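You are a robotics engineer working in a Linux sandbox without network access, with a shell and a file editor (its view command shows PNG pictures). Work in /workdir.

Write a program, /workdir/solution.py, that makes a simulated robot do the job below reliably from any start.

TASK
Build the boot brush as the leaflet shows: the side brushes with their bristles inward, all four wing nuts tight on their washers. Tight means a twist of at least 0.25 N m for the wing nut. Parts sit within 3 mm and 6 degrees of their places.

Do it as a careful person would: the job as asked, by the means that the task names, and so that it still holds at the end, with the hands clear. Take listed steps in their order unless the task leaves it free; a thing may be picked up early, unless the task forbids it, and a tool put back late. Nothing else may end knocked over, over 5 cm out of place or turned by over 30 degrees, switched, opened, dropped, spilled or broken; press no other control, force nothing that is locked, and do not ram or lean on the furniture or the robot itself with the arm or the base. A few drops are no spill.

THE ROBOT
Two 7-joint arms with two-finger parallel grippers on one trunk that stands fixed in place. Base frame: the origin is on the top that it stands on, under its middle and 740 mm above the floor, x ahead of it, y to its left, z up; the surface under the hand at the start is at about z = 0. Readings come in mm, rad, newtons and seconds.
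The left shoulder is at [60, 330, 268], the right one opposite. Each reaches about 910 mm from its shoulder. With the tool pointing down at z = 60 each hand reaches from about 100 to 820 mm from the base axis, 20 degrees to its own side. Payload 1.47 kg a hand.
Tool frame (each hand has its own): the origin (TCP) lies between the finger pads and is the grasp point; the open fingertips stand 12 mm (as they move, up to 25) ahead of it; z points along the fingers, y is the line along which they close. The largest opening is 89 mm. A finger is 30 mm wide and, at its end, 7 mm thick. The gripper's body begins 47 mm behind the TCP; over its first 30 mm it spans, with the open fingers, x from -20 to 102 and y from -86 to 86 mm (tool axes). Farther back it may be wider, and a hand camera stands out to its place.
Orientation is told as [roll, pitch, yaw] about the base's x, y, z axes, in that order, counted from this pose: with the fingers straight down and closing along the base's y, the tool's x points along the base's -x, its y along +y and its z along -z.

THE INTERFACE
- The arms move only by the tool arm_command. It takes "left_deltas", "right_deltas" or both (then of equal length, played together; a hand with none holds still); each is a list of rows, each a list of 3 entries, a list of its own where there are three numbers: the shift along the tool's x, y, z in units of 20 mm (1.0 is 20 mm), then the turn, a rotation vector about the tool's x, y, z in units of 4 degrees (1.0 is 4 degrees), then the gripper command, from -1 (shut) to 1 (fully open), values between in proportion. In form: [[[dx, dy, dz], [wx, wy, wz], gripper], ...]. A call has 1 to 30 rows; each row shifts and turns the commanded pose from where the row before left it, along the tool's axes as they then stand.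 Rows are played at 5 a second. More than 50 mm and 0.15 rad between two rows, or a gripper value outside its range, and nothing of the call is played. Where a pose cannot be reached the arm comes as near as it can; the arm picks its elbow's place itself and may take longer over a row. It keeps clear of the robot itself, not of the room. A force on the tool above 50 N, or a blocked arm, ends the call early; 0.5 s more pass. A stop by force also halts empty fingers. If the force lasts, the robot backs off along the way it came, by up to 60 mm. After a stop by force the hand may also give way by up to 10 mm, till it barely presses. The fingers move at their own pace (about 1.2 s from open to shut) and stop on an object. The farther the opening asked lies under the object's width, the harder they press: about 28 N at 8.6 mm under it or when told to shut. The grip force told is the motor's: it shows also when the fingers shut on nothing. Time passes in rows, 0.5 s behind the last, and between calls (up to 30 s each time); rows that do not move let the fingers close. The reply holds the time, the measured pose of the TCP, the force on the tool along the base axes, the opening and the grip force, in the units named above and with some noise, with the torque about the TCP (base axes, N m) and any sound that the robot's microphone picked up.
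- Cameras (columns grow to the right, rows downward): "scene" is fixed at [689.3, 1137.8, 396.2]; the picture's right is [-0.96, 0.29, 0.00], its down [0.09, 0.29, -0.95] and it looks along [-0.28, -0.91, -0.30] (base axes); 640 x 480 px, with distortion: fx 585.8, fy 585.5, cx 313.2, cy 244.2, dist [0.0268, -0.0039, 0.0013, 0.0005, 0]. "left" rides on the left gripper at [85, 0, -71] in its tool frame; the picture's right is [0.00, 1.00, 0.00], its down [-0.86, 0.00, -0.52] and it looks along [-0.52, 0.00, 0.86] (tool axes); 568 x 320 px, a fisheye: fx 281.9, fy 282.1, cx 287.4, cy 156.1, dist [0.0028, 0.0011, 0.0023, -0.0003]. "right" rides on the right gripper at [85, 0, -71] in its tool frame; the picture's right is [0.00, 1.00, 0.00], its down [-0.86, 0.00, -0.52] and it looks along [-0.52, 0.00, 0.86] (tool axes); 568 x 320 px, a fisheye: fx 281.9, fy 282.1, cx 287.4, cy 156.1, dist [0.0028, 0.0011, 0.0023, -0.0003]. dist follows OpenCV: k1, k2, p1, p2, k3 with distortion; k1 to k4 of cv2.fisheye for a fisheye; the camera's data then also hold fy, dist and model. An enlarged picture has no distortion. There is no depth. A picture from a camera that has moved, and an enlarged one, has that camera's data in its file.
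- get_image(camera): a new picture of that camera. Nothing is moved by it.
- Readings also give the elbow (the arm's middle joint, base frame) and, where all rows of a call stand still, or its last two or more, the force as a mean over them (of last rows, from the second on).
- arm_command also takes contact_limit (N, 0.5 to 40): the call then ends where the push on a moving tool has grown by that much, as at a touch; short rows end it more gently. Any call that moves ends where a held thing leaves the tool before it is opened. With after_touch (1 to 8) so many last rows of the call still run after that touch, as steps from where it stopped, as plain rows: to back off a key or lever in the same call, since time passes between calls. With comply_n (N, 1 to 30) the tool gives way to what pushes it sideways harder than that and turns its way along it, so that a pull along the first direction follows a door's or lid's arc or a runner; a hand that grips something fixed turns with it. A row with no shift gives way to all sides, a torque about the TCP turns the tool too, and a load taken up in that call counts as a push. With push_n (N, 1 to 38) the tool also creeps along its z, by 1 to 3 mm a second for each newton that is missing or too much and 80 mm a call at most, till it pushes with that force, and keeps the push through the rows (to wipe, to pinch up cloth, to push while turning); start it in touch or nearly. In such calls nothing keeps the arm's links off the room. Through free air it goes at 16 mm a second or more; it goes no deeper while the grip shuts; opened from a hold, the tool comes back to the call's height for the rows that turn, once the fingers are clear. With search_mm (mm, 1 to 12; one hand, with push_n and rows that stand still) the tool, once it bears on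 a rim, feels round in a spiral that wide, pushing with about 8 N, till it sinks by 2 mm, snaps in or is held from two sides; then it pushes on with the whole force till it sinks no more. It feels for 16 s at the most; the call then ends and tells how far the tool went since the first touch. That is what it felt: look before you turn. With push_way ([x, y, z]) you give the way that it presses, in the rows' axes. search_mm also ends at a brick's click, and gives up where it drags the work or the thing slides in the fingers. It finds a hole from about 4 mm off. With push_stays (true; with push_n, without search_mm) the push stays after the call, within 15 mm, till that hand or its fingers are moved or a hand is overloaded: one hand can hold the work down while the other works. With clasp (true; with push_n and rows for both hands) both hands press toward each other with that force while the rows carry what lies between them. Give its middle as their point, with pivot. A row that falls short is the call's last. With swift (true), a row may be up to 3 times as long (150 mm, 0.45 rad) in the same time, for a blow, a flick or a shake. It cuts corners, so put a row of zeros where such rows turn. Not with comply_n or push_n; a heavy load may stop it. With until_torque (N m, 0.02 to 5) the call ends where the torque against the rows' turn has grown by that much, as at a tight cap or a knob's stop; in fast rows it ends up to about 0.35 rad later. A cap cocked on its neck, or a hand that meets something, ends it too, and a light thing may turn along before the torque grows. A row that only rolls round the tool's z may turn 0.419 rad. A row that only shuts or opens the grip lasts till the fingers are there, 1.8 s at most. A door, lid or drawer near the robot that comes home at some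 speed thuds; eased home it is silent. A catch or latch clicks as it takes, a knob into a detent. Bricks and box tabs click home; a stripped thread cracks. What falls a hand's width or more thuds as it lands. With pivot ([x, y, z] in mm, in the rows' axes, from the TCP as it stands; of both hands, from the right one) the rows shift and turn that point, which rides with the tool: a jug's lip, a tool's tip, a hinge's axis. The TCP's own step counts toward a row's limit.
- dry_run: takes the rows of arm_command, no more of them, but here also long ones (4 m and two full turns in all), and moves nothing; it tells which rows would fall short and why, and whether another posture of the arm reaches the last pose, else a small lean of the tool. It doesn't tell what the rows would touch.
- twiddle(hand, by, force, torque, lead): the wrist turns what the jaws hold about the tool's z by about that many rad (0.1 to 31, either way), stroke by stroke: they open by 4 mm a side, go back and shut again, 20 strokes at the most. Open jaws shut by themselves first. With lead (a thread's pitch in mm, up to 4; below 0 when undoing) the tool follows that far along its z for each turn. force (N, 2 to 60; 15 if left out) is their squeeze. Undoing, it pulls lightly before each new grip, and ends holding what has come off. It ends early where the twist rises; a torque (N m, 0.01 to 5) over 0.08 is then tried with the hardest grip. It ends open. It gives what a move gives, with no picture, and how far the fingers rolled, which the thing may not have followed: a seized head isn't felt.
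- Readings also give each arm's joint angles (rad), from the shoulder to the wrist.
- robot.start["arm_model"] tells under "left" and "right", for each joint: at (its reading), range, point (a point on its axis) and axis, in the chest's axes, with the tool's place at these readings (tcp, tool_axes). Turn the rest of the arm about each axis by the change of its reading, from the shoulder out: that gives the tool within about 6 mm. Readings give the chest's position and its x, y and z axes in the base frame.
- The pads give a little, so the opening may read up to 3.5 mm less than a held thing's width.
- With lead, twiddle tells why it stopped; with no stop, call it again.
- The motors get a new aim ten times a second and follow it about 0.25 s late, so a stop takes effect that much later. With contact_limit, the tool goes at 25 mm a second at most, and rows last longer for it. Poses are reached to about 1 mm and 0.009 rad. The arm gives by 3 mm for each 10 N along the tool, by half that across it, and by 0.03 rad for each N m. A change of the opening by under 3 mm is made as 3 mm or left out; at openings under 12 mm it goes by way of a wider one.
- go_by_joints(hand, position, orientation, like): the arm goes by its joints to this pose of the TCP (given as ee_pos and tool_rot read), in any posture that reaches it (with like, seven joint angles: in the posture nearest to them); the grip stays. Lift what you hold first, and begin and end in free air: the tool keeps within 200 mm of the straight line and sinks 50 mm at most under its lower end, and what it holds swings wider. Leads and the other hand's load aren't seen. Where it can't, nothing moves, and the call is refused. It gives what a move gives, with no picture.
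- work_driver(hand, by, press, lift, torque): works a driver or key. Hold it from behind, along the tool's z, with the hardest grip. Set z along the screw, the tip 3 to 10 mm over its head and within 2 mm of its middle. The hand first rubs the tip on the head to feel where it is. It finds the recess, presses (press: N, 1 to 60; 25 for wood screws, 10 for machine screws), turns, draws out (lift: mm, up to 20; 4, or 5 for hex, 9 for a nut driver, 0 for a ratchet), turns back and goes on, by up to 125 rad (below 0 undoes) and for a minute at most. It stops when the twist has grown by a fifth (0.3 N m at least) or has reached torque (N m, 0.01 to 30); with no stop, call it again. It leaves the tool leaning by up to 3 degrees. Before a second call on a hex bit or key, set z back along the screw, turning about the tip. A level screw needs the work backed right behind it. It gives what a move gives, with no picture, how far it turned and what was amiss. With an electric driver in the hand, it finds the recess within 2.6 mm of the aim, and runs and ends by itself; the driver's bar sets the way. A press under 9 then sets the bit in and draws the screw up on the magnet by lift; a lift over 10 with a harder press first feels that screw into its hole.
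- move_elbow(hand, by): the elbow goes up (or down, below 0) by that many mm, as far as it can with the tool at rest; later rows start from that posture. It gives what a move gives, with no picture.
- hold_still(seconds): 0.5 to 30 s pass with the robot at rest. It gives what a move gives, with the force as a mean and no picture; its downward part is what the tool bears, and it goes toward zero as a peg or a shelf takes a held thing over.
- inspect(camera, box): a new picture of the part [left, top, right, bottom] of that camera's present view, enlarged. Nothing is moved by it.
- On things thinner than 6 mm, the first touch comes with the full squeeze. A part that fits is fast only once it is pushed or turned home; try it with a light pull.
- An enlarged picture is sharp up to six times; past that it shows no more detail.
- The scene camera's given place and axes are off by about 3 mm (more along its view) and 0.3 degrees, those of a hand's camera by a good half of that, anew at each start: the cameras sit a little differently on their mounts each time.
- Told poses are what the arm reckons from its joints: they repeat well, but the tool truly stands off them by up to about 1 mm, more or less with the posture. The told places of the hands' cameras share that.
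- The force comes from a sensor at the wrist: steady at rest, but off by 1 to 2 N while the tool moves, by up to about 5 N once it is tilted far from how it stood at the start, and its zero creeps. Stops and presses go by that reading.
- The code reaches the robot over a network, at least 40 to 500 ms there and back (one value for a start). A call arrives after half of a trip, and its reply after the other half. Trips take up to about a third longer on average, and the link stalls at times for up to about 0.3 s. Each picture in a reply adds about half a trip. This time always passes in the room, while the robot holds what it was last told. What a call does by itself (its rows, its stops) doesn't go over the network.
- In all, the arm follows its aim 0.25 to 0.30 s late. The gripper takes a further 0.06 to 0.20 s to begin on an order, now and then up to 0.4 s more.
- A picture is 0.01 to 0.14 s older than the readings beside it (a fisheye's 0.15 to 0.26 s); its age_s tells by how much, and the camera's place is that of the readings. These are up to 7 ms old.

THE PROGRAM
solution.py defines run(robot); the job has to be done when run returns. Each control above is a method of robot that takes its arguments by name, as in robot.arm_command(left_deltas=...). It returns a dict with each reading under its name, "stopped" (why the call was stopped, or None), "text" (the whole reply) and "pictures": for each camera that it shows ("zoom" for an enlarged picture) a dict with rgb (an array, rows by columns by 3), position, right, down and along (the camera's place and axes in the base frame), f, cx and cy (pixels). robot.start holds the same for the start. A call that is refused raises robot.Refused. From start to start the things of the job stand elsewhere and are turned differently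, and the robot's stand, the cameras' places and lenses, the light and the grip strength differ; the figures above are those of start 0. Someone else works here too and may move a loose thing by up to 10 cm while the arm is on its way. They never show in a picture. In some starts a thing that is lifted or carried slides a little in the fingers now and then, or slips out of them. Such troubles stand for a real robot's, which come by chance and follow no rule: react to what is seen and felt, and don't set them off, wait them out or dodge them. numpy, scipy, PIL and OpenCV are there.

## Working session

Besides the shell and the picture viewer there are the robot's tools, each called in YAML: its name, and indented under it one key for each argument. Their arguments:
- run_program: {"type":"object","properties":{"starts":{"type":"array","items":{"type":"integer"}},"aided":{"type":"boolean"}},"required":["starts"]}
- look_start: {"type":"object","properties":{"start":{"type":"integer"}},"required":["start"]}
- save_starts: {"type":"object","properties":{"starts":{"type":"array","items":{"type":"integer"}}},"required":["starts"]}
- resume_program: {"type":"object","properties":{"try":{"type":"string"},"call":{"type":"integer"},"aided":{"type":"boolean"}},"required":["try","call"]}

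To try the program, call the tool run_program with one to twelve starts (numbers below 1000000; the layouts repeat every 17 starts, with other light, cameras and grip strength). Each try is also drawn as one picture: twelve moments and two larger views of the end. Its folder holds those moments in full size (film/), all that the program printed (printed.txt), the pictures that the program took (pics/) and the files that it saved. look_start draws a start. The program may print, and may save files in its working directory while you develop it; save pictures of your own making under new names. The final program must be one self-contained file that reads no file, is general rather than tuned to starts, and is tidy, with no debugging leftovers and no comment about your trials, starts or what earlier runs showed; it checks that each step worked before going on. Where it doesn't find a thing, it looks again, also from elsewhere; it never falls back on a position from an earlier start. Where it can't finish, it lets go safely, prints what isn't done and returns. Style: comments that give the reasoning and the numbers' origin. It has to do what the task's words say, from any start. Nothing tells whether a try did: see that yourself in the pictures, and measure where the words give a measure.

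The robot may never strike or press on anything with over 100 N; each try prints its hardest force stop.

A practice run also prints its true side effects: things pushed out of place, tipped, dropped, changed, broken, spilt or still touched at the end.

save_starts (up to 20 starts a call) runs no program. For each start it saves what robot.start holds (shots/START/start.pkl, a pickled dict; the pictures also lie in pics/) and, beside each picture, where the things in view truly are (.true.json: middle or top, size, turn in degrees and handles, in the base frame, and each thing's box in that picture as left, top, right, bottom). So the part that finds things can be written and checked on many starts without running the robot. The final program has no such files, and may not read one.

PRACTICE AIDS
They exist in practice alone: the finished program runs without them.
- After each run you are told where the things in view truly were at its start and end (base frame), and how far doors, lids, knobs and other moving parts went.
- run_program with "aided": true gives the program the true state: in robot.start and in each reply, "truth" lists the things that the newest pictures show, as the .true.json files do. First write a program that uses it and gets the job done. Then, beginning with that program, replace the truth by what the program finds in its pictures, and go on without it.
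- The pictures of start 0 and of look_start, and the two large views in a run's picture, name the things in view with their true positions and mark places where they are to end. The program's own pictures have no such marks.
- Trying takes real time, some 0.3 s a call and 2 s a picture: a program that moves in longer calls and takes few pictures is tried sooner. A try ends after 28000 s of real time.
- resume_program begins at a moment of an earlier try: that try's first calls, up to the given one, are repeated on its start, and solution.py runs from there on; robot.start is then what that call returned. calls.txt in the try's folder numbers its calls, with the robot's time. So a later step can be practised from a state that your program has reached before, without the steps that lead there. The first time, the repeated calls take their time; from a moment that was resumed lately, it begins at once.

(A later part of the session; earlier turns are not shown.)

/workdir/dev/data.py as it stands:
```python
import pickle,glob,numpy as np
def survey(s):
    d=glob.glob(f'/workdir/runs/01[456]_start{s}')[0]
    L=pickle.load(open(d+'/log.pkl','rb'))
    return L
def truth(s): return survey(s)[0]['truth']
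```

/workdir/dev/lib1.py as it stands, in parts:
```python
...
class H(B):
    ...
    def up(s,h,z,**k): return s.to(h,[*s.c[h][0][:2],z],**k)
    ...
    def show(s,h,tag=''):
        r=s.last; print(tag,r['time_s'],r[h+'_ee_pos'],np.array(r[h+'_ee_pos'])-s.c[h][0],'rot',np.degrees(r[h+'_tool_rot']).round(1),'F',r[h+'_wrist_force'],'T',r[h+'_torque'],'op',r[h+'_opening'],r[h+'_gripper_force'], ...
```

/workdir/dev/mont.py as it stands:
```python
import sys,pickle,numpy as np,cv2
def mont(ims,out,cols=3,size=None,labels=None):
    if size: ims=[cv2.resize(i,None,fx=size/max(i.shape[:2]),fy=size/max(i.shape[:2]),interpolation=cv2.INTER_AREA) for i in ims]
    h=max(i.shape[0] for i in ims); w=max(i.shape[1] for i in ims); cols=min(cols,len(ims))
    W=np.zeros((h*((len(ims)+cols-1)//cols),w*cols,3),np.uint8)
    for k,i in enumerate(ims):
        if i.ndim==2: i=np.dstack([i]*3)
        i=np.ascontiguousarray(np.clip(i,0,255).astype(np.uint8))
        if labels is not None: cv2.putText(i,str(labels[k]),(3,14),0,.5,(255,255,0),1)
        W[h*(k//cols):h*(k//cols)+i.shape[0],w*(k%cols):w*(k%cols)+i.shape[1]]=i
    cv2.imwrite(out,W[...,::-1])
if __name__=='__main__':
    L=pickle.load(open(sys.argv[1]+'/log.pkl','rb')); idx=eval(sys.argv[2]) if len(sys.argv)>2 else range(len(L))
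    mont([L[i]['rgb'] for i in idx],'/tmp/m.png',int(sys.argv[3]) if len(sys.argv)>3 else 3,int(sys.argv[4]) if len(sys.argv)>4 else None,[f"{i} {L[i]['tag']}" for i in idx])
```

View /tmp/m.png

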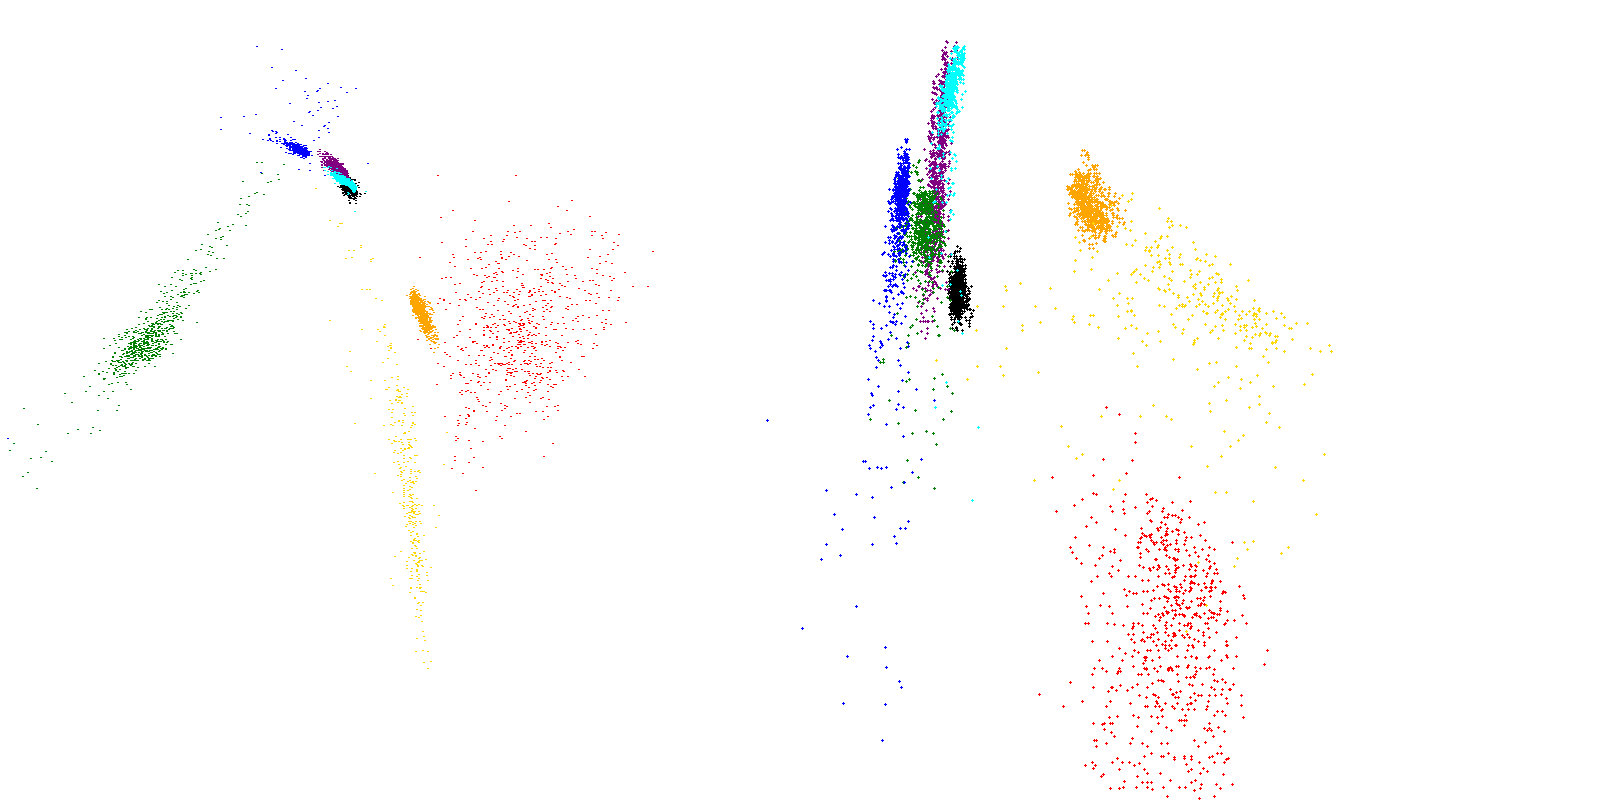

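```bash
cd /workdir; python3 - <<'E'
import sys; sys.path.insert(0,'dev')
from data import *; from geo import *
from scipy.spatial.transform import Rotation as Ro
def feat(c): 
    c=np.log(np.asarray(c,float)+8); return np.stack([c[...,0]-c[...,1],c[...,2]-c[...,1],c[...,1]],-1)
np.set_printoptions(precision=3)
for s in (0,1,2,5,9,15):
    L=survey(s)
    for h in('left','right'):
        M=[];W=[];tb=[]
        for p in L:
            if p['hand']!=h or 'raw' in p['tag']: continue
            st=p['state']; R=Ro.from_euler('xyz',st[h+'_tool_rot']).as_matrix()@np.diag([-1,1,-1])
            M.append(R.T@(p['position']-st[h+'_ee_pos'])); W.append(Ro.from_matrix(R.T@np.c_[p['right'],p['down'],p['along']]).as_euler('xyz',True))
            F=feat(cv2.GaussianBlur(p['rgb'],(0,0),1)); k=F[...,1]-F[...,0]; m=(k>np.percentile(k,75))&(F[...,2]>4); tb.append(np.median(F[m],0))
        print(s,h,np.mean(M,0),np.std(M,0),np.mean(W,0),np.std(W,0),p['f'],'| table',np.mean(tb,0),np.std(tb,0))
E
```

```text
0 left [ 85.074   0.321 -71.732] [0.183 0.084 0.191] [-31.134  -0.028  89.937] [0.056 0.045 0.042] 387.1 | table [-0.124  0.094  4.907] [0.002 0.001 0.054]
0 right [ 83.549   1.528 -71.339] [0.139 0.275 0.196] [-31.133  -0.     89.969] [0.034 0.055 0.054] 387.1 | table [-0.175  0.083  4.782] [0.004 0.003 0.073]
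1 left [ 85.128   0.272 -71.718] [0.178 0.235 0.093] [-31.174  -0.021  89.973] [0.023 0.05  0.025] 387.1 | table [-0.059  0.001  5.013] [0.001 0.002 0.057]
1 right [ 83.581   1.552 -71.489] [0.145 0.162 0.183] [-31.127  -0.009  89.979] [0.056 0.053 0.024] 387.1 | table [-0.101  0.025  4.872] [0.004 0.004 0.058]
2 left [ 85.14    0.341 -71.721] [0.235 0.141 0.26 ] [-31.162   0.018  89.967] [0.07  0.062 0.031] 387.1 | table [-0.125  0.026  4.995] [0.003 0.002 0.034]
2 right [ 83.448   1.547 -71.326] [0.181 0.145 0.164] [-31.128  -0.019  89.975] [0.05  0.044 0.031] 387.1 | table [-0.123  0.025  4.934] [0.002 0.002 0.049]
5 left [ 85.18    0.267 -71.745] [0.219 0.127 0.173] [-31.156  -0.001  89.946] [0.049 0.045 0.05 ] 387.1 | table [-0.086  0.026  4.809] [0.002 0.001 0.093]
5 right [ 83.597   1.508 -71.343] [0.135 0.268 0.089] [-31.151  -0.008  89.999] [0.059 0.06  0.039] 387.1 | table [-0.147  0.071  4.971] [0.002 0.003 0.041]
9 left [ 85.072   0.315 -71.827] [0.203 0.185 0.115] [-31.125  -0.046  89.998] [0.089 0.099 0.06 ] 387.1 | table [-0.078  0.029  4.974] [0.002 0.001 0.073]
9 right [ 83.343   1.603 -71.462] [0.197 0.123 0.126] [-31.101  -0.023  89.972] [0.075 0.082 0.04 ] 387.1 | table [-0.1    0.034  4.836] [0.003 0.004 0.033]
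15 left [ 85.088   0.339 -71.71 ] [0.147 0.167 0.171] [-31.125   0.075  90.031] [0.064 0.095 0.042] 387.1 | table [-0.177  0.154  4.809] [0.006 0.002 0.08 ]
15 right [ 83.469   1.538 -71.474] [0.128 0.104 0.126] [-31.13    0.054  90.043] [0.051 0.105 0.045] 387.1 | table [-0.203  0.173  4.764] [0.008 0.004 0.054]
```

```bash
cd /workdir; python3 dev/mont.py runs/006_start0 "range(2,13)" 4 480
```

```text
(no output)
```

View /tmp/m.png

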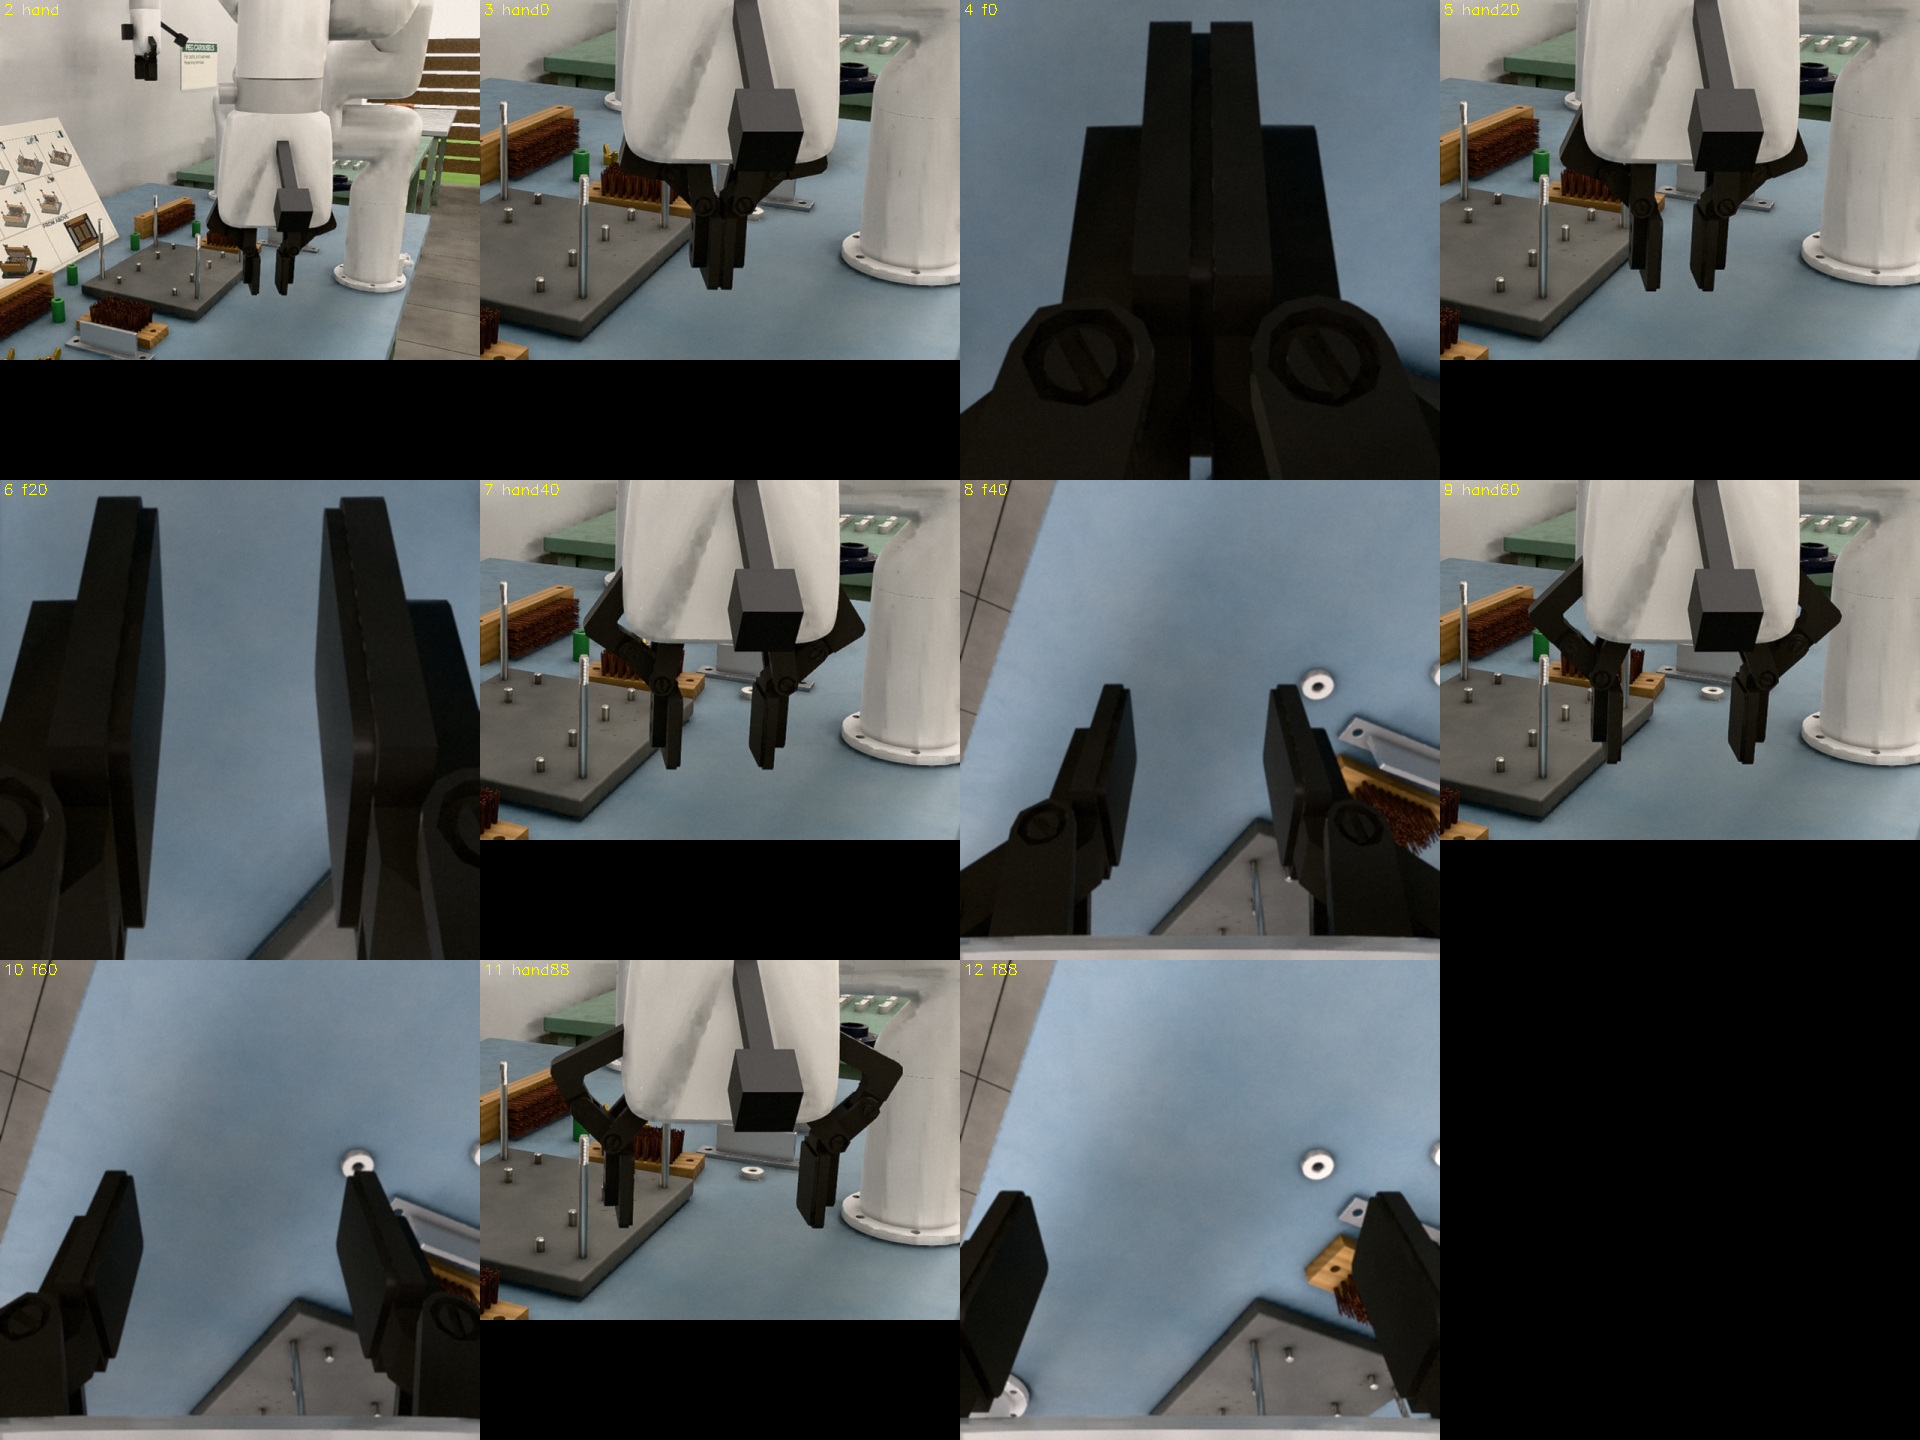

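```bash
mkdir -p /workdir/dev/src; cd /workdir/dev/src; cat > p1_geometry.py <<'E'
"""Builds the boot brush in the leaflet's order with two arms.

Every part has a small solid model.  The hand cameras find the parts by colour
and fit those models to the edges in the pictures: on the table before a grasp,
in the fingers before a part is lowered, and on the base afterwards.

Lengths are in mm, forces in N, angles in degrees unless a name says otherwise.
A pose is a 4 x 4 matrix.
"""
import itertools
from functools import lru_cache

import cv2
import numpy as np
from scipy import ndimage
from scipy.spatial import ConvexHull
from scipy.spatial.transform import Rotation


class Setback(Exception):
    """A step did not work out as planned."""


# --------------------------------------------------------------------------
# Poses and solids
# --------------------------------------------------------------------------

def pose(shift=(0, 0, 0), turn=(0, 0, 0)):
    """The pose with this shift and this rotation vector."""
    matrix = np.eye(4)
    matrix[:3, :3] = Rotation.from_rotvec(turn, degrees=True).as_matrix()
    matrix[:3, 3] = shift
    return matrix


def upright(x, y, z=0.0, yaw=0.0):
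    return pose((x, y, z), (0, 0, yaw))


def inverse(matrix):
    return np.linalg.inv(matrix)


def carry(matrix, points):
    return np.asarray(points, float) @ matrix[:3, :3].T + matrix[:3, 3]


def rotation_of(matrix):
    return Rotation.from_matrix(matrix[:3, :3]).as_rotvec(degrees=True)


def heading(matrix):
    """The yaw of a pose, read from its y axis, which a tilt of the hand leaves level."""
    return np.degrees(np.arctan2(-matrix[0, 1], matrix[1, 1]))


def nudged(matrix, step):
    """The pose shifted and turned about its own origin by six numbers in its own axes."""
    return matrix @ pose(step[:3], step[3:])


def apart(a, b):
    """How far two poses differ: (distance, angle)."""
    return np.linalg.norm(a[:3, 3] - b[:3, 3]), np.linalg.norm(rotation_of(inverse(a) @ b))


def wrapped(angle, period=360.0):
    return (angle + period / 2) % period - period / 2


class Solid:
    """A convex body, given by its corners, with the colour class that it shows."""

    def __init__(self, corners, colour=None):
        hull = ConvexHull(corners)
        self.corners = hull.points[hull.vertices]
        self.planes = np.unique(hull.equations.round(5), axis=0)
        self.colour = colour

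    def gap(self, points):
        """Distance from each point to the body, never overrated; negative inside."""
        return (points @ self.planes[:, :3].T + self.planes[:, 3]).max(1)

    def crossing(self, eye, points, swell=0.0):
        """Where each ray enters the body (0 at the eye, 1 at the point); inf if it misses."""
        height = self.planes[:, :3] @ eye + self.planes[:, 3] - swell
        rate = (points - eye) @ self.planes[:, :3].T
        when = -height / np.where(np.abs(rate) < 1e-9, 1e-9, rate)
        enter = np.where(rate <= -1e-9, when, -np.inf).max(1)
        leave = np.where(rate > -1e-9, when, np.inf).min(1)
        return np.where((enter < leave) & (leave > 0), enter, np.inf)

    def outline(self, eye):
        """The corners on the silhouette as seen from eye, clockwise in a picture."""
        ahead = self.corners.mean(0) - eye
        right = np.cross(ahead, np.eye(3)[np.argmin(np.abs(ahead))])
        down = np.cross(ahead, right)
        rays = self.corners - eye
        flat = np.c_[rays @ right / np.linalg.norm(right), rays @ down / np.linalg.norm(down)]
        return self.corners[ConvexHull(flat / (rays @ ahead)[:, None]).vertices]


def box(xs, ys, zs, colour=None, bevel=0.0):
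    corners = np.array(list(itertools.product(xs, ys, zs)), float)
    inward = np.sign(corners.mean(0) - corners) * bevel
    return Solid(np.vstack([corners + inward * (1 - axis) for axis in np.eye(3)]), colour)


def circle(x, y, z, radius, sides=32):
    angle = np.arange(sides) * 2 * np.pi / sides
    return np.c_[x + radius * np.cos(angle), y + radius * np.sin(angle), np.full(sides, float(z))]


def rectangle(xs, ys, z):
    return np.array([(xs[0], ys[0], z), (xs[1], ys[0], z), (xs[1], ys[1], z), (xs[0], ys[1], z)], float)


def cylinder(x, y, zs, radius, colour=None, bevel=0.0):
    levels = [(zs[0], radius - bevel), (zs[0] + bevel, radius), (zs[1] - bevel, radius), (zs[1], radius - bevel)]
    return Solid(np.vstack([circle(x, y, z, r) for z, r in levels]), colour)


def along_loop(corners, spacing):
    """Evenly spaced points on a closed polygon, with the way it runs at each."""
    sides = np.roll(corners, -1, 0) - corners
    lengths = np.linalg.norm(sides, axis=1)
    ends = np.cumsum(lengths)
    count = int(np.clip(ends[-1] / spacing, 16, 160))
    at = (np.arange(count) + 0.5) * ends[-1] / count
    side = np.searchsorted(ends, at)
    ways = sides[side] / lengths[side, None]
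    return corners[side] + ways * (at - ends[side] + lengths[side])[:, None], ways


# --------------------------------------------------------------------------
# The parts.  Sizes were measured in hand-camera pictures.  A part's origin is
# the middle of its underside, x runs along it and z up.
# --------------------------------------------------------------------------

class Kind:
    """What all parts of one sort share.

    solids: the bodies, whose silhouettes are fitted (all but the ragged bristles).
    rims: closed curves that show as edges inside the silhouette.
    symmetry: the turn about z after which it looks the same; 0 if it is round.
    """

    def __init__(self, name, solids, rims, symmetry):
        self.name, self.solids, self.rims, self.symmetry = name, solids, rims, symmetry
        self.corners = np.vstack([solid.corners for solid in solids])
        self.height = self.corners[:, 2].max()
        self.radius = np.linalg.norm(self.corners[:, :2], axis=1).max()


class Thing:
    """One part, or the hand's own fingers, at a pose."""

    def __init__(self, kind, where):
        self.kind, self.pose = kind, where

    @property
    def middle(self):
        return carry(self.pose, (0, 0, self.kind.height / 2))

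    def gap(self, points):
        local = carry(inverse(self.pose), points)
        return np.min([solid.gap(local) for solid in self.kind.solids], axis=0)


PLATE_TOP, PIN_TOP, STUD_TOP = 22.0, 34.0, 131.0
SOLE_AT, SCRAPER_AT, PIN_ACROSS = 36.0, 100.0, 54.0      # pins: along and across the plate
STUD_ALONG, STUD_ACROSS = 95.0, 92.0
PINS = [(s * u, t * PIN_ACROSS) for u in (SOLE_AT, SCRAPER_AT) for s in (-1, 1) for t in (-1, 1)]
STUDS = [(s * STUD_ALONG, t * STUD_ACROSS) for s in (-1, 1) for t in (-1, 1)]

BASE = Kind("base",
            [box((-135, 135), (-110, 110), (6, PLATE_TOP), "plate", 1.5)]
            + [cylinder(x, y, (PLATE_TOP, PIN_TOP), 4, "steel", 1) for x, y in PINS]
            + [cylinder(x, y, (PLATE_TOP, STUD_TOP), 4, "steel", 1) for x, y in STUDS],
            [], 180)
SOLE = Kind("sole brush",
            [box((-65, 65), (-27, 27), (0, 16), "wood", 0.5), box((-46, 46), (-24, 24), (16, 43), "bristle")],
            [circle(s * PIN_ACROSS, 0, 16, 4.5) for s in (-1, 1)], 180)
SCRAPER = Kind("scraper",
               [box((-65, 65), (-13, 13), (0, 6), "steel", 0.5), box((-44.5, 44.5), (-3, 3), (6, 40), "steel", 0.5)],
               [circle(s * PIN_ACROSS, 0, 6, 4.5) for s in (-1, 1)], 180)
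SPACER = Kind("spacer", [cylinder(0, 0, (0, 36), 10, "green", 0.7)], [circle(0, 0, 36, 5.5)], 0)
SIDE = Kind("side brush",                                # its bristles point along +y
            [box((-110, 110), (-11, 11), (0, 50), "wood", 0.5), box((-76, 76), (11, 44), (7, 43), "bristle")],
            [circle(s * STUD_ALONG, 0, 50, 4.5) for s in (-1, 1)], 360)
WASHER = Kind("washer", [cylinder(0, 0, (0, 8), 12, "steel", 0.7)], [circle(0, 0, 8, 5.5)], 0)
NUT = Kind("wing nut",
           [cylinder(0, 0, (0, 11), 9, "brass", 0.7)]
           + [Solid([(s * x, y, z) for x, z in ((8, 2), (20, 12), (20, 22), (14, 22), (8, 11)) for y in (-2.5, 2.5)], "brass")
              for s in (-1, 1)],
           [circle(0, 0, 11, 4.5)], 180)


# --------------------------------------------------------------------------
# The hand, in its tool frame
# --------------------------------------------------------------------------

FULL_OPENING = 88.8
CAMERA_AT = np.array([85.0, 0.0, -71.0])
CAMERA_LOOKS = np.array([-0.516, 0.0, 0.857])
LOOK_DOWN = 31.0                                         # the tilt at which the camera looks straight down


def fingertip(opening):
    """How far the fingertips stand ahead of the TCP: they swing on 52 mm links."""
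    return np.sqrt(52.0 ** 2 - (opening / 2 - 9.7) ** 2) - 26.7


@lru_cache(maxsize=None)
def hand_shape(opening):
    """The fingers, their links, the gripper's body and the camera at a (whole) opening."""
    half, tip = opening / 2, fingertip(opening)
    solids = [Solid(list(itertools.product((-20, 20), (-54, 54), (-47,))) + list(itertools.product((-38, 38), (-54, 54), (-100, -190)))),
              box((72, 102), (-16, 16), (-95, -54)), box((-62, -30), (-25, 25), (-135, -85))]
    for s in (-1, 1):
        link = ((half - 2, tip - 38), (half + 17, tip - 36), (half + 44, tip - 74), (half + 40, tip - 86), (half / 2, tip - 66))
        solids += [box((-15, 15), (s * half, s * (half + 7)), (tip - 38, tip)),
                   box((-12, 12), (s * half, s * (half + 14)), (tip - 38, tip - 10)),
                   Solid([(x, s * y, z) for y, z in link for x in (-15, 15)])]
    return Kind("hand", solids, [], 360)


def hand_pose(position, yaw, tilt=0.0):
    """The tool pointing down, turned by yaw and with its fingers tilted toward its camera's side."""
    return pose(position, (0, 0, yaw)) @ np.diag([-1.0, 1, -1, 1]) @ pose(turn=(0, tilt, 0))


def tilt_of(tool):
    return np.degrees(np.arcsin(tool[2, 0]))


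E
cat > p2_vision.py <<'E'
# --------------------------------------------------------------------------
# Pictures
# --------------------------------------------------------------------------

def log_colour(rgb):
    """Per pixel: redness, blueness (both against green) and lightness, as logarithms.

    A colour cast or another exposure only adds a constant to these.
    """
    log = np.log(rgb.astype(np.float32) + 8)             # the 8 calms the grain in dark pixels
    return np.dstack([log[..., 0] - log[..., 1], log[..., 2] - log[..., 1], log[..., 1]])


def table_colour(rgb):
    """The table's colour in a picture from high up, where it is the bluest large area."""
    colour = log_colour(cv2.GaussianBlur(rgb, (0, 0), 1)).reshape(-1, 3)
    colour = colour[colour[:, 2] > np.percentile(colour[:, 2], 30)]
    blue = colour[:, 1] - colour[:, 0]
    return np.median(colour[blue > np.percentile(blue, 70)], axis=0)


def ramp(value, zero, one):
    return np.clip((value - zero) / (one - zero), 0, 1)


class View:
    """An enlarged (so undistorted) picture with the camera's pose and the hand in front of it."""

    def __init__(self, picture, hand, table, mount):
        self.f, self.centre = picture["f"], np.array([picture["cx"], picture["cy"]])
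        self.told = np.eye(4)
        self.told[:3] = np.column_stack([picture[key] for key in ("right", "down", "along", "position")])
        self.camera = nudged(self.told, mount)
        self.hand = hand
        self.colour = log_colour(cv2.GaussianBlur(picture["rgb"].astype(np.float32), (0, 0), 0.7)) - np.float32(table)
        self.size = np.array(self.colour.shape[1::-1])
        self.classes = self.classify()

    def classify(self):
        """How much each pixel looks like each material, from 0 to 1.

        Against the table, (redness, blueness) is about (0.15, -0.11) for anything grey,
        (0.4, -0.55) for wood, (0.35, -1.1) for brass, (0.75, -0.6) for the dark bristles
        and (-0.5, -0.65) for the spacers.  Each ramp lies between two of these.
        """
        red, blue, light = np.moveaxis(self.colour, 2, 0)
        warm = red - blue
        green = ramp(-red - blue, 0.3, 0.8) * ramp(red, 0.05, -0.15)
        table = ramp(warm, 0.17, 0.05) * ramp(red + blue, -0.4, -0.2) * ramp(light, -1.7, -1.3)
        light -= np.median(light[table > 0.5]) if (table > 0.5).mean() > 0.05 else 0
        brown = ramp(warm, 0.4, 0.8) * ramp(red, 0.05, 0.2)
        bristle = brown * ramp(red + 0.25 * blue, 0.35, 0.48) * ramp(light, -0.6, -1.0)
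        grey = ramp(warm, 0.06, 0.18) * ramp(warm, 0.62, 0.42) * (1 - green) * ramp(light, -1.6, -1.2)
        return {"table": table, "green": green, "bristle": bristle, "plate": grey,
                "wood": brown * (1 - bristle) * ramp(light, -1.9, -1.4),
                "brass": brown * (1 - bristle) * ramp(light, -2.1, -1.6)}

    def pixels(self, seen):
        """The pixels of points given in the camera's frame."""
        return self.centre + self.f * seen[..., :2] / np.maximum(seen[..., 2:], 1.0)

    def project(self, points):
        return self.pixels(carry(inverse(self.camera), points))

    def onto(self, pixels, z):
        """The points at height z that these pixels show."""
        flat = (np.atleast_2d(pixels) - self.centre) / self.f
        rays = np.c_[flat, np.ones(len(flat))] @ self.camera[:3, :3].T
        return self.camera[:3, 3] + rays * (z - self.camera[2, 3]) / rays[:, 2:]

    def inside(self, pixels, border=3):
        return ((pixels >= border) & (pixels < self.size - border)).all(-1)

    def hidden(self, points, things, swell):
        """Which points lie behind the hand or behind one of the things, taken a little larger."""
        hidden = np.zeros(len(points), bool)
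        for thing in [self.hand, *things]:
            back = inverse(thing.pose)
            eye, local = carry(back, self.camera[:3, 3]), carry(back, points)
            for solid in thing.kind.solids:
                if solid.gap(eye[None])[0] > swell:       # not the camera's own housing
                    hidden |= solid.crossing(eye, local, swell) < 1
        return hidden

    def covered(self, things, colours=None):
        """The mask of the things' silhouettes (of their solids with these colours only, if given)."""
        mask = np.zeros(self.size[::-1], np.uint8)
        for thing in things:
            to_camera = inverse(self.camera) @ thing.pose
            for solid in thing.kind.solids:
                seen = carry(to_camera, solid.corners)
                seen = seen[seen[:, 2] > 15]
                if len(seen) > 2 and (colours is None or solid.colour in colours):
                    cv2.fillConvexPoly(mask, cv2.convexHull(self.pixels(seen).round().astype(np.int32)), 1)
        return mask > 0


def sample(image, pixels):
    at = pixels.astype(np.float32)
    return cv2.remap(image, at[..., 0], at[..., 1], cv2.INTER_LINEAR, borderMode=cv2.BORDER_REPLICATE)


# --------------------------------------------------------------------------
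# Fitting a model to the edges in pictures
# --------------------------------------------------------------------------

def model_edges(thing, view, others):
    """Points on the thing's edges that the view should show.

    Returns the points and the edges' directions in the thing's frame, and the colour class inside each.
    """
    kind = thing.kind
    eye = carry(inverse(thing.pose), view.camera[:3, 3])
    spacing = 3 * np.linalg.norm(eye) / view.f
    loops = [(solid.outline(eye), solid) for solid in kind.solids if solid.colour != "bristle"]
    found = []
    for corners, owner in loops + [(rim, None) for rim in kind.rims]:
        points, ways = along_loop(corners, spacing)
        keep = np.ones(len(points), bool)
        for solid in kind.solids:
            if owner is None:                             # a rim lies on the surface of its solid
                keep &= solid.crossing(eye, points, 1.0 if solid.colour == "bristle" else -0.3) > 1
            elif solid is not owner:                      # no edge shows between like colours
                entry = solid.crossing(eye, points, 0.3)
                keep &= entry > (1e9 if solid.colour == owner.colour else 1)
        found.append((points[keep], ways[keep], np.full(keep.sum(), owner.colour if owner else "rim", object)))
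    points, ways, colours = (np.concatenate(column) for column in zip(*found))
    world = carry(thing.pose, points)
    keep = view.inside(view.project(world)) & ~view.hidden(world, others, 0.8)
    return points[keep], ways[keep], colours[keep]


def edge_strength(view, pixels, normals, colours, offsets):
    """How much the picture looks like the wanted edge (0 to 1) at these offsets along each normal.

    Coloured parts must end there in their own colour, which shadows cannot fake.  Steel
    mirrors its surroundings, so for it, and for the rims of holes, any step counts.
    """
    half = np.maximum(np.diff(offsets[:, :2]), 1.0)[..., None] * normals[:, None]
    at = pixels[:, None] + offsets[..., None] * normals[:, None]
    aside = normals[:, None, ::-1] * (1, -1)

    def step(image, rows):
        return sum(sample(image, (at - half + side * aside)[rows]) - sample(image, (at + half + side * aside)[rows])
                   for side in (-1, 0, 1)) / 3

    contrast = np.linalg.norm(step(view.colour, slice(None)) * (1.5, 1.5, 1), axis=2)
    strength = contrast / (contrast + 0.12)
    for colour in set(colours) & set(view.classes):
        rows = colours == colour
        strength[rows] = np.sqrt(strength[rows] * np.clip(step(view.classes[colour], rows), 0, 1))
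    return strength


def solve_edges(gather, spread, reach):
    """Finds the parameters with which most model edges lie on picture edges.

    gather(x) lists, per view, the view, the visible model edges and a function that gives the
    pose of the model in the camera for any parameters.  spread is how far each parameter is
    expected from 0; reach (mm) how far from the model the first round looks for edges.
    Returns the parameters and the share of the model's edges that was found.
    """
    random = np.random.default_rng(0)
    spread = np.asarray(spread, float)
    x, share, taps = np.zeros(len(spread)), 0.0, 41
    reaches = [reach * 0.6 ** k for k in range(12) if reach * 0.6 ** k > 1.5] + [1.5] * 3
    for reach in reaches:
        rates, strengths, steps = [], [], []
        for view, (points, ways, colours), placed in gather(x):
            if not len(points):
                continue
            seen = carry(placed(x), points)
            pixels = view.pixels(seen)
            runs = view.pixels(carry(placed(x), points + 0.1 * ways)) - pixels
            normals = runs[:, ::-1] * (1, -1) / (np.linalg.norm(runs, axis=1)[:, None] + 1e-9)
            step = np.maximum(reach * view.f / seen[:, 2], 4.0) * 2 / (taps - 1)     # pixels per tap
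            moves = [view.pixels(carry(placed(x + 0.01 * change), points)) - pixels for change in np.diag(spread)]
            rates.append(np.einsum("kij,ij->ik", moves, normals) * 100 / step[:, None])
            strengths.append(edge_strength(view, pixels, normals, colours, step[:, None] * (np.arange(taps) - taps // 2)))
            steps.append(step)
        if sum(map(len, steps)) < 12:
            return x, 0.0
        rate, strength, step = np.vstack(rates), np.vstack(strengths), np.concatenate(steps)
        rows, tap = np.arange(len(step)), np.arange(taps) - taps // 2
        move = np.zeros(len(x))                           # in units of the spread
        if reach > 1.5:
            # Try many poses at once, so that a strong wrong edge nearby does not capture the fit.
            width = np.minimum(1, 0.35 * (taps // 2) / (np.sqrt((rate ** 2).mean(0)) + 1e-9))
            soft = ndimage.gaussian_filter1d(strength, 1.0, axis=1, mode="constant")
            for shrink in (1, 0.4, 0.15):
                trials = np.vstack([move, move + random.normal(size=(600, len(x))) * width * shrink])
                index = np.clip((trials @ rate.T).round().astype(int) + taps // 2, 0, taps - 1)
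                score = soft[rows, index].mean(1) - 0.002 * ((trials + x / spread) ** 2).sum(1)
                move = trials[np.argmax(score)]
        else:
            # Least squares on the nearest edge of each point; points without one lose their weight.
            peaks = strength ** 4
            blur = np.maximum(1.5 / step, 3.0)
            for _ in range(4):
                weight = peaks * np.exp(-0.5 * ((tap - (rate @ move)[:, None]) / blur[:, None]) ** 2)
                target = (weight * tap).sum(1) / (weight.sum(1) + 1e-9)
                best = weight.max(1)
                trust = best / (best + 0.02) / (1 + ((target - rate @ move) / blur * 2) ** 2) / blur ** 2
                move = np.linalg.solve(rate.T * trust @ rate + np.eye(len(x)), rate.T @ (trust * target) - x / spread)
            share = float((best > 0.015).mean())
        x = x + move * spread
    return x, share


def fit(thing, views, others, spread, reach):
    """The thing as the views show it, and the share of its edges found.

    spread: how far it may be off along and about its own x, y, z.
    """
    def gather(x):
        moved = Thing(thing.kind, nudged(thing.pose, x))
        return [(view, model_edges(moved, view, others),
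                 lambda y, view=view: inverse(view.camera) @ nudged(thing.pose, y)) for view in views]

    x, share = solve_edges(gather, np.maximum(spread, 1e-3), reach)
    return Thing(thing.kind, nudged(thing.pose, x)), share


def calibrate(base, views, others):
    """Finds how the camera truly sits on the hand, from views of the base from several sides.

    The mount is off by a few mm and a few tenths of a degree; the base lies flat on the table.
    """
    def base_at(x):
        return base.pose @ upright(x[6], x[7], 0, x[8])

    def gather(x):
        for view in views:
            view.camera = nudged(view.told, x[:6])
        return [(view, model_edges(Thing(BASE, base_at(x)), view, others),
                 lambda y, view=view: inverse(nudged(view.told, y[:6])) @ base_at(y)) for view in views]

    x, share = solve_edges(gather, [2.5, 2.5, 4, 0.3, 0.3, 0.3, 3, 3, 0.7], 8)
    gather(x)
    return x[:6], Thing(BASE, base_at(x)), share


E
cd /workdir; cat > dev/dv.py <<'E'
import sys,glob; sys.path.insert(0,'/workdir/dev')
exec(''.join(open(f).read() for f in sorted(glob.glob('/workdir/dev/src/p*.py'))))
from data import *
from mont import mont
np.set_printoptions(precision=2,suppress=True,linewidth=170)
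def mkview(p,table,mount=np.zeros(6)):
    h=p['hand']; st=p['state']; T=np.eye(4); T[:3,:3]=Rotation.from_euler('xyz',st[h+'_tool_rot']).as_matrix()@np.diag([-1,1,-1]); T[:3,3]=st[h+'_ee_pos']
    v=View(p,Thing(hand_shape(max(0,round(st[h+'_opening']))),T),table,mount); v.rgb=p['rgb']; return v
KN={'boot brush base':BASE,'sole brush':SOLE,'mud scraper':SCRAPER,'side brush':SIDE,'green spacer':SPACER,'thick washer':WASHER,'wing nut':NUT}
def true_things(T):
    out=[]
    for t in T:
        k=KN[t['name']]; P=upright(*t['centre'][:2],t['foot_top_z'][0],t['yaw']+(90 if k in(SOLE,SCRAPER) else 0))
        if k is SIDE: P=P@upright(0,-16.5)
        out.append(Thing(k,P))
    return out
def draw(v,things,others=(),scale=1,hand=False):
    im=cv2.resize(v.rgb,None,fx=scale,fy=scale,interpolation=cv2.INTER_CUBIC).copy()
    for t in things:
        P,_,c=model_edges(t,v,[o for o in others if o is not t])
        for q in v.project(carry(t.pose,P)): cv2.circle(im,tuple(((q+.5)*scale-.5).round().astype(int)),0 if scale<2 else 1,(255,0,255),-1)
    if hand:
        m=cv2.resize(v.covered([v.hand]).astype(np.uint8),None,fx=scale,fy=scale); cv2.drawContours(im,cv2.findContours(m,cv2.RETR_LIST,cv2.CHAIN_APPROX_NONE)[0],-1,(0,255,0),1)
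    return im
E
cat > /tmp/t.py <<'E'
exec(open('/workdir/dev/dv.py').read())
import time
for s in range(17):
    L=survey(s); T=true_things(L[0]['truth']); out=[]
    for h,idx in(('left',[6,7,8,9,10]),('right',[16,17,18,19,20])):
        tab=table_colour(L[idx[0]]['rgb']); V=[mkview(L[i],tab) for i in idx]; t0=time.time()
        m,b,sh=calibrate(T[0],V,T[1:])
        res=[fit(b,[v],T[1:],[2,2,2,0,0,.5],1.5) for v in V]
        d=np.array([(r.pose-b.pose)[:3,3] for r,_ in res])
        print(s,h,m,'base',(b.pose-T[0].pose)[:2,3],round(heading(b.pose),2),'share %.2f'%sh,'rms',d.std(0),'%.1fs'%(time.time()-t0))
        if s==0: out+=[draw(v,[b],T[1:],1,True) for v in V[:3]]
    if s==0: mont(out,'/tmp/m.png',3)
E
python3 /tmp/t.py
```

```text
0 left [-0.3   1.3  -3.08 -0.07 -0.09  0.09] base [-0.17 -0.48] -135.04 share 1.00 rms [0.35 0.22 0.39] 1.0s
0 right [-2.9  -1.17 -0.89  0.05 -0.1  -0.21] base [-0.96 -0.96] -134.88 share 1.00 rms [0.11 0.19 0.14] 1.0s
1 left [ 0.54  0.33  6.07 -0.18  0.11 -0.03] base [-0.4  -0.36] -135.04 share 1.00 rms [0.14 0.16 0.38] 1.0s
1 right [-0.97 -1.23 -2.81 -0.09 -0.01 -0.18] base [-1.22 -0.09] -134.86 share 1.00 rms [0.06 0.1  0.68] 1.0s
2 left [-0.32 -0.4   0.65  0.05  0.18  0.08] base [ 0.15 -0.42] -141.66 share 1.00 rms [0.1  0.05 0.34] 1.0s
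2 right [-3.21 -1.11 -2.67 -0.02  0.09 -0.11] base [-0.69 -0.7 ] -141.58 share 1.00 rms [0.27 0.09 0.54] 1.0s
3 left [-1.07  0.51 -1.42  0.11  0.04 -0.3 ] base [ 0.01 -0.29] -134.98 share 1.00 rms [0.39 0.23 0.33] 1.0s
3 right [-1.75 -3.17 -1.19  0.1   0.1  -0.22] base [-0.11  0.87] -134.76 share 1.00 rms [0.11 0.24 0.62] 1.0s
4 left [-0.96  0.29  0.44 -0.16 -0.08  0.1 ] base [-0.23  0.17] -134.28 share 1.00 rms [0.19 0.08 0.49] 1.0s
4 right [-1.39  1.63 -3.82 -0.09  0.04 -0.21] base [ 0.04 -0.24] -134.23 share 1.00 rms [0.12 0.22 0.59] 1.0s
5 left [-1.52  1.69  0.85  0.04  0.06 -0.1 ] base [-0.14 -0.17] -140.45 share 1.00 rms [0.2  0.08 0.45] 1.0s
5 right [-1.98 -2.71 -0.51  0.13  0.1  -0.46] base [-0.4  -0.62] -140.17 share 1.00 rms [0.09 0.14 0.21] 1.0s
6 left [ 0.78  0.18 -1.83  0.32  0.14  0.02] base [-0.31  0.07] -130.87 share 1.00 rms [0.13 0.1  0.21] 1.0s
6 right [-2.29 -0.13 -3.18  0.01  0.04 -0.07] base [-0.32 -0.08] -130.76 share 1.00 rms [0.1  0.09 0.22] 1.0s
7 left [-1.33 -0.85 -2.14  0.12  0.14  0.03] base [-0.15 -0.58] -135.26 share 1.00 rms [0.13 0.07 0.33] 1.0s
7 right [ 0.35 -2.04 -2.45  0.13 -0.15 -0.24] base [-0.11 -0.52] -135.11 share 1.00 rms [0.13 0.15 0.19] 1.0s
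8 left [-1.17  1.58 -0.27  0.1   0.01 -0.2 ] base [-1.22  0.47] -131.14 share 1.00 rms [0.26 0.15 0.66] 1.0s
8 right [-0.99 -0.5   0.64  0.02  0.09 -0.67] base [-0.89  1.06] -130.7 share 1.00 rms [0.38 0.34 1.14] 1.0s
9 left [ 0.93  0.41 -0.4   0.05  0.23 -0.05] base [-0.67  0.52] -134.4 share 1.00 rms [0.21 0.13 0.37] 1.0s
9 right [-1.61 -1.17 -0.2  -0.02  0.08 -0.19] base [-1.24  1.44] -134.08 share 1.00 rms [0.15 0.14 0.34] 1.0s
10 left [ 0.73 -1.58  2.4  -0.14 -0.22 -0.08] base [-0.38 -0.86] -126.22 share 1.00 rms [0.27 0.26 0.51] 1.0s
10 right [ 0.61  0.09  0.16  0.18 -0.   -0.03] base [-0.16 -0.81] -126.13 share 1.00 rms [0.11 0.11 0.23] 1.0s
11 left [0.18 1.98 3.86 0.17 0.04 0.03] base [-0.47  0.07] -135.58 share 1.00 rms [0.09 0.11 0.49] 1.0s
11 right [-2.99  0.07 -3.81  0.12  0.19 -0.19] base [-0.18  0.82] -135.55 share 1.00 rms [0.26 0.07 0.29] 1.0s
12 left [-1.1   0.68  1.64  0.15 -0.13  0.14] base [-1.89 -0.26] -139.33 share 1.00 rms [0.28 0.12 0.69] 1.0s
12 right [-1.2  -1.01 -0.43 -0.02  0.12 -0.08] base [-0.94  0.94] -138.97 share 1.00 rms [0.18 0.17 0.31] 1.0s
13 left [ 0.    1.26  1.53  0.06  0.06 -0.31] base [-0.54  0.28] -135.4 share 1.00 rms [0.15 0.13 0.34] 1.0s
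13 right [-1.2  -1.69 -0.91  0.09 -0.08 -0.2 ] base [-0.45  0.27] -135.32 share 1.00 rms [0.08 0.15 0.36] 1.0s
14 left [-0.69  0.52  1.37  0.08 -0.07 -0.18] base [-0.09 -0.08] -136.08 share 1.00 rms [0.1  0.12 0.32] 1.0s
14 right [-0.97 -0.2  -2.09  0.07 -0.04 -0.08] base [-0.28 -0.02] -136.03 share 1.00 rms [0.12 0.1  0.24] 1.0s
15 left [-0.77 -0.11 -1.93 -0.    0.2  -0.06] base [ 0.3  -0.59] -131.2 share 1.00 rms [0.1  0.05 0.18] 1.0s
15 right [-0.85 -1.06 -0.88  0.2   0.16 -0.11] base [ 0.19 -0.43] -131.3 share 1.00 rms [0.2  0.17 0.35] 1.0s
16 left [ 0.54 -0.98  2.27  0.13 -0.02  0.36] base [-0.57 -0.75] -135.11 share 1.00 rms [0.34 0.25 0.44] 1.0s
16 right [-2.49 -0.1  -1.3  -0.02  0.07 -0.18] base [-1.16 -0.01] -134.78 share 1.00 rms [0.11 0.09 0.22] 1.0s
```

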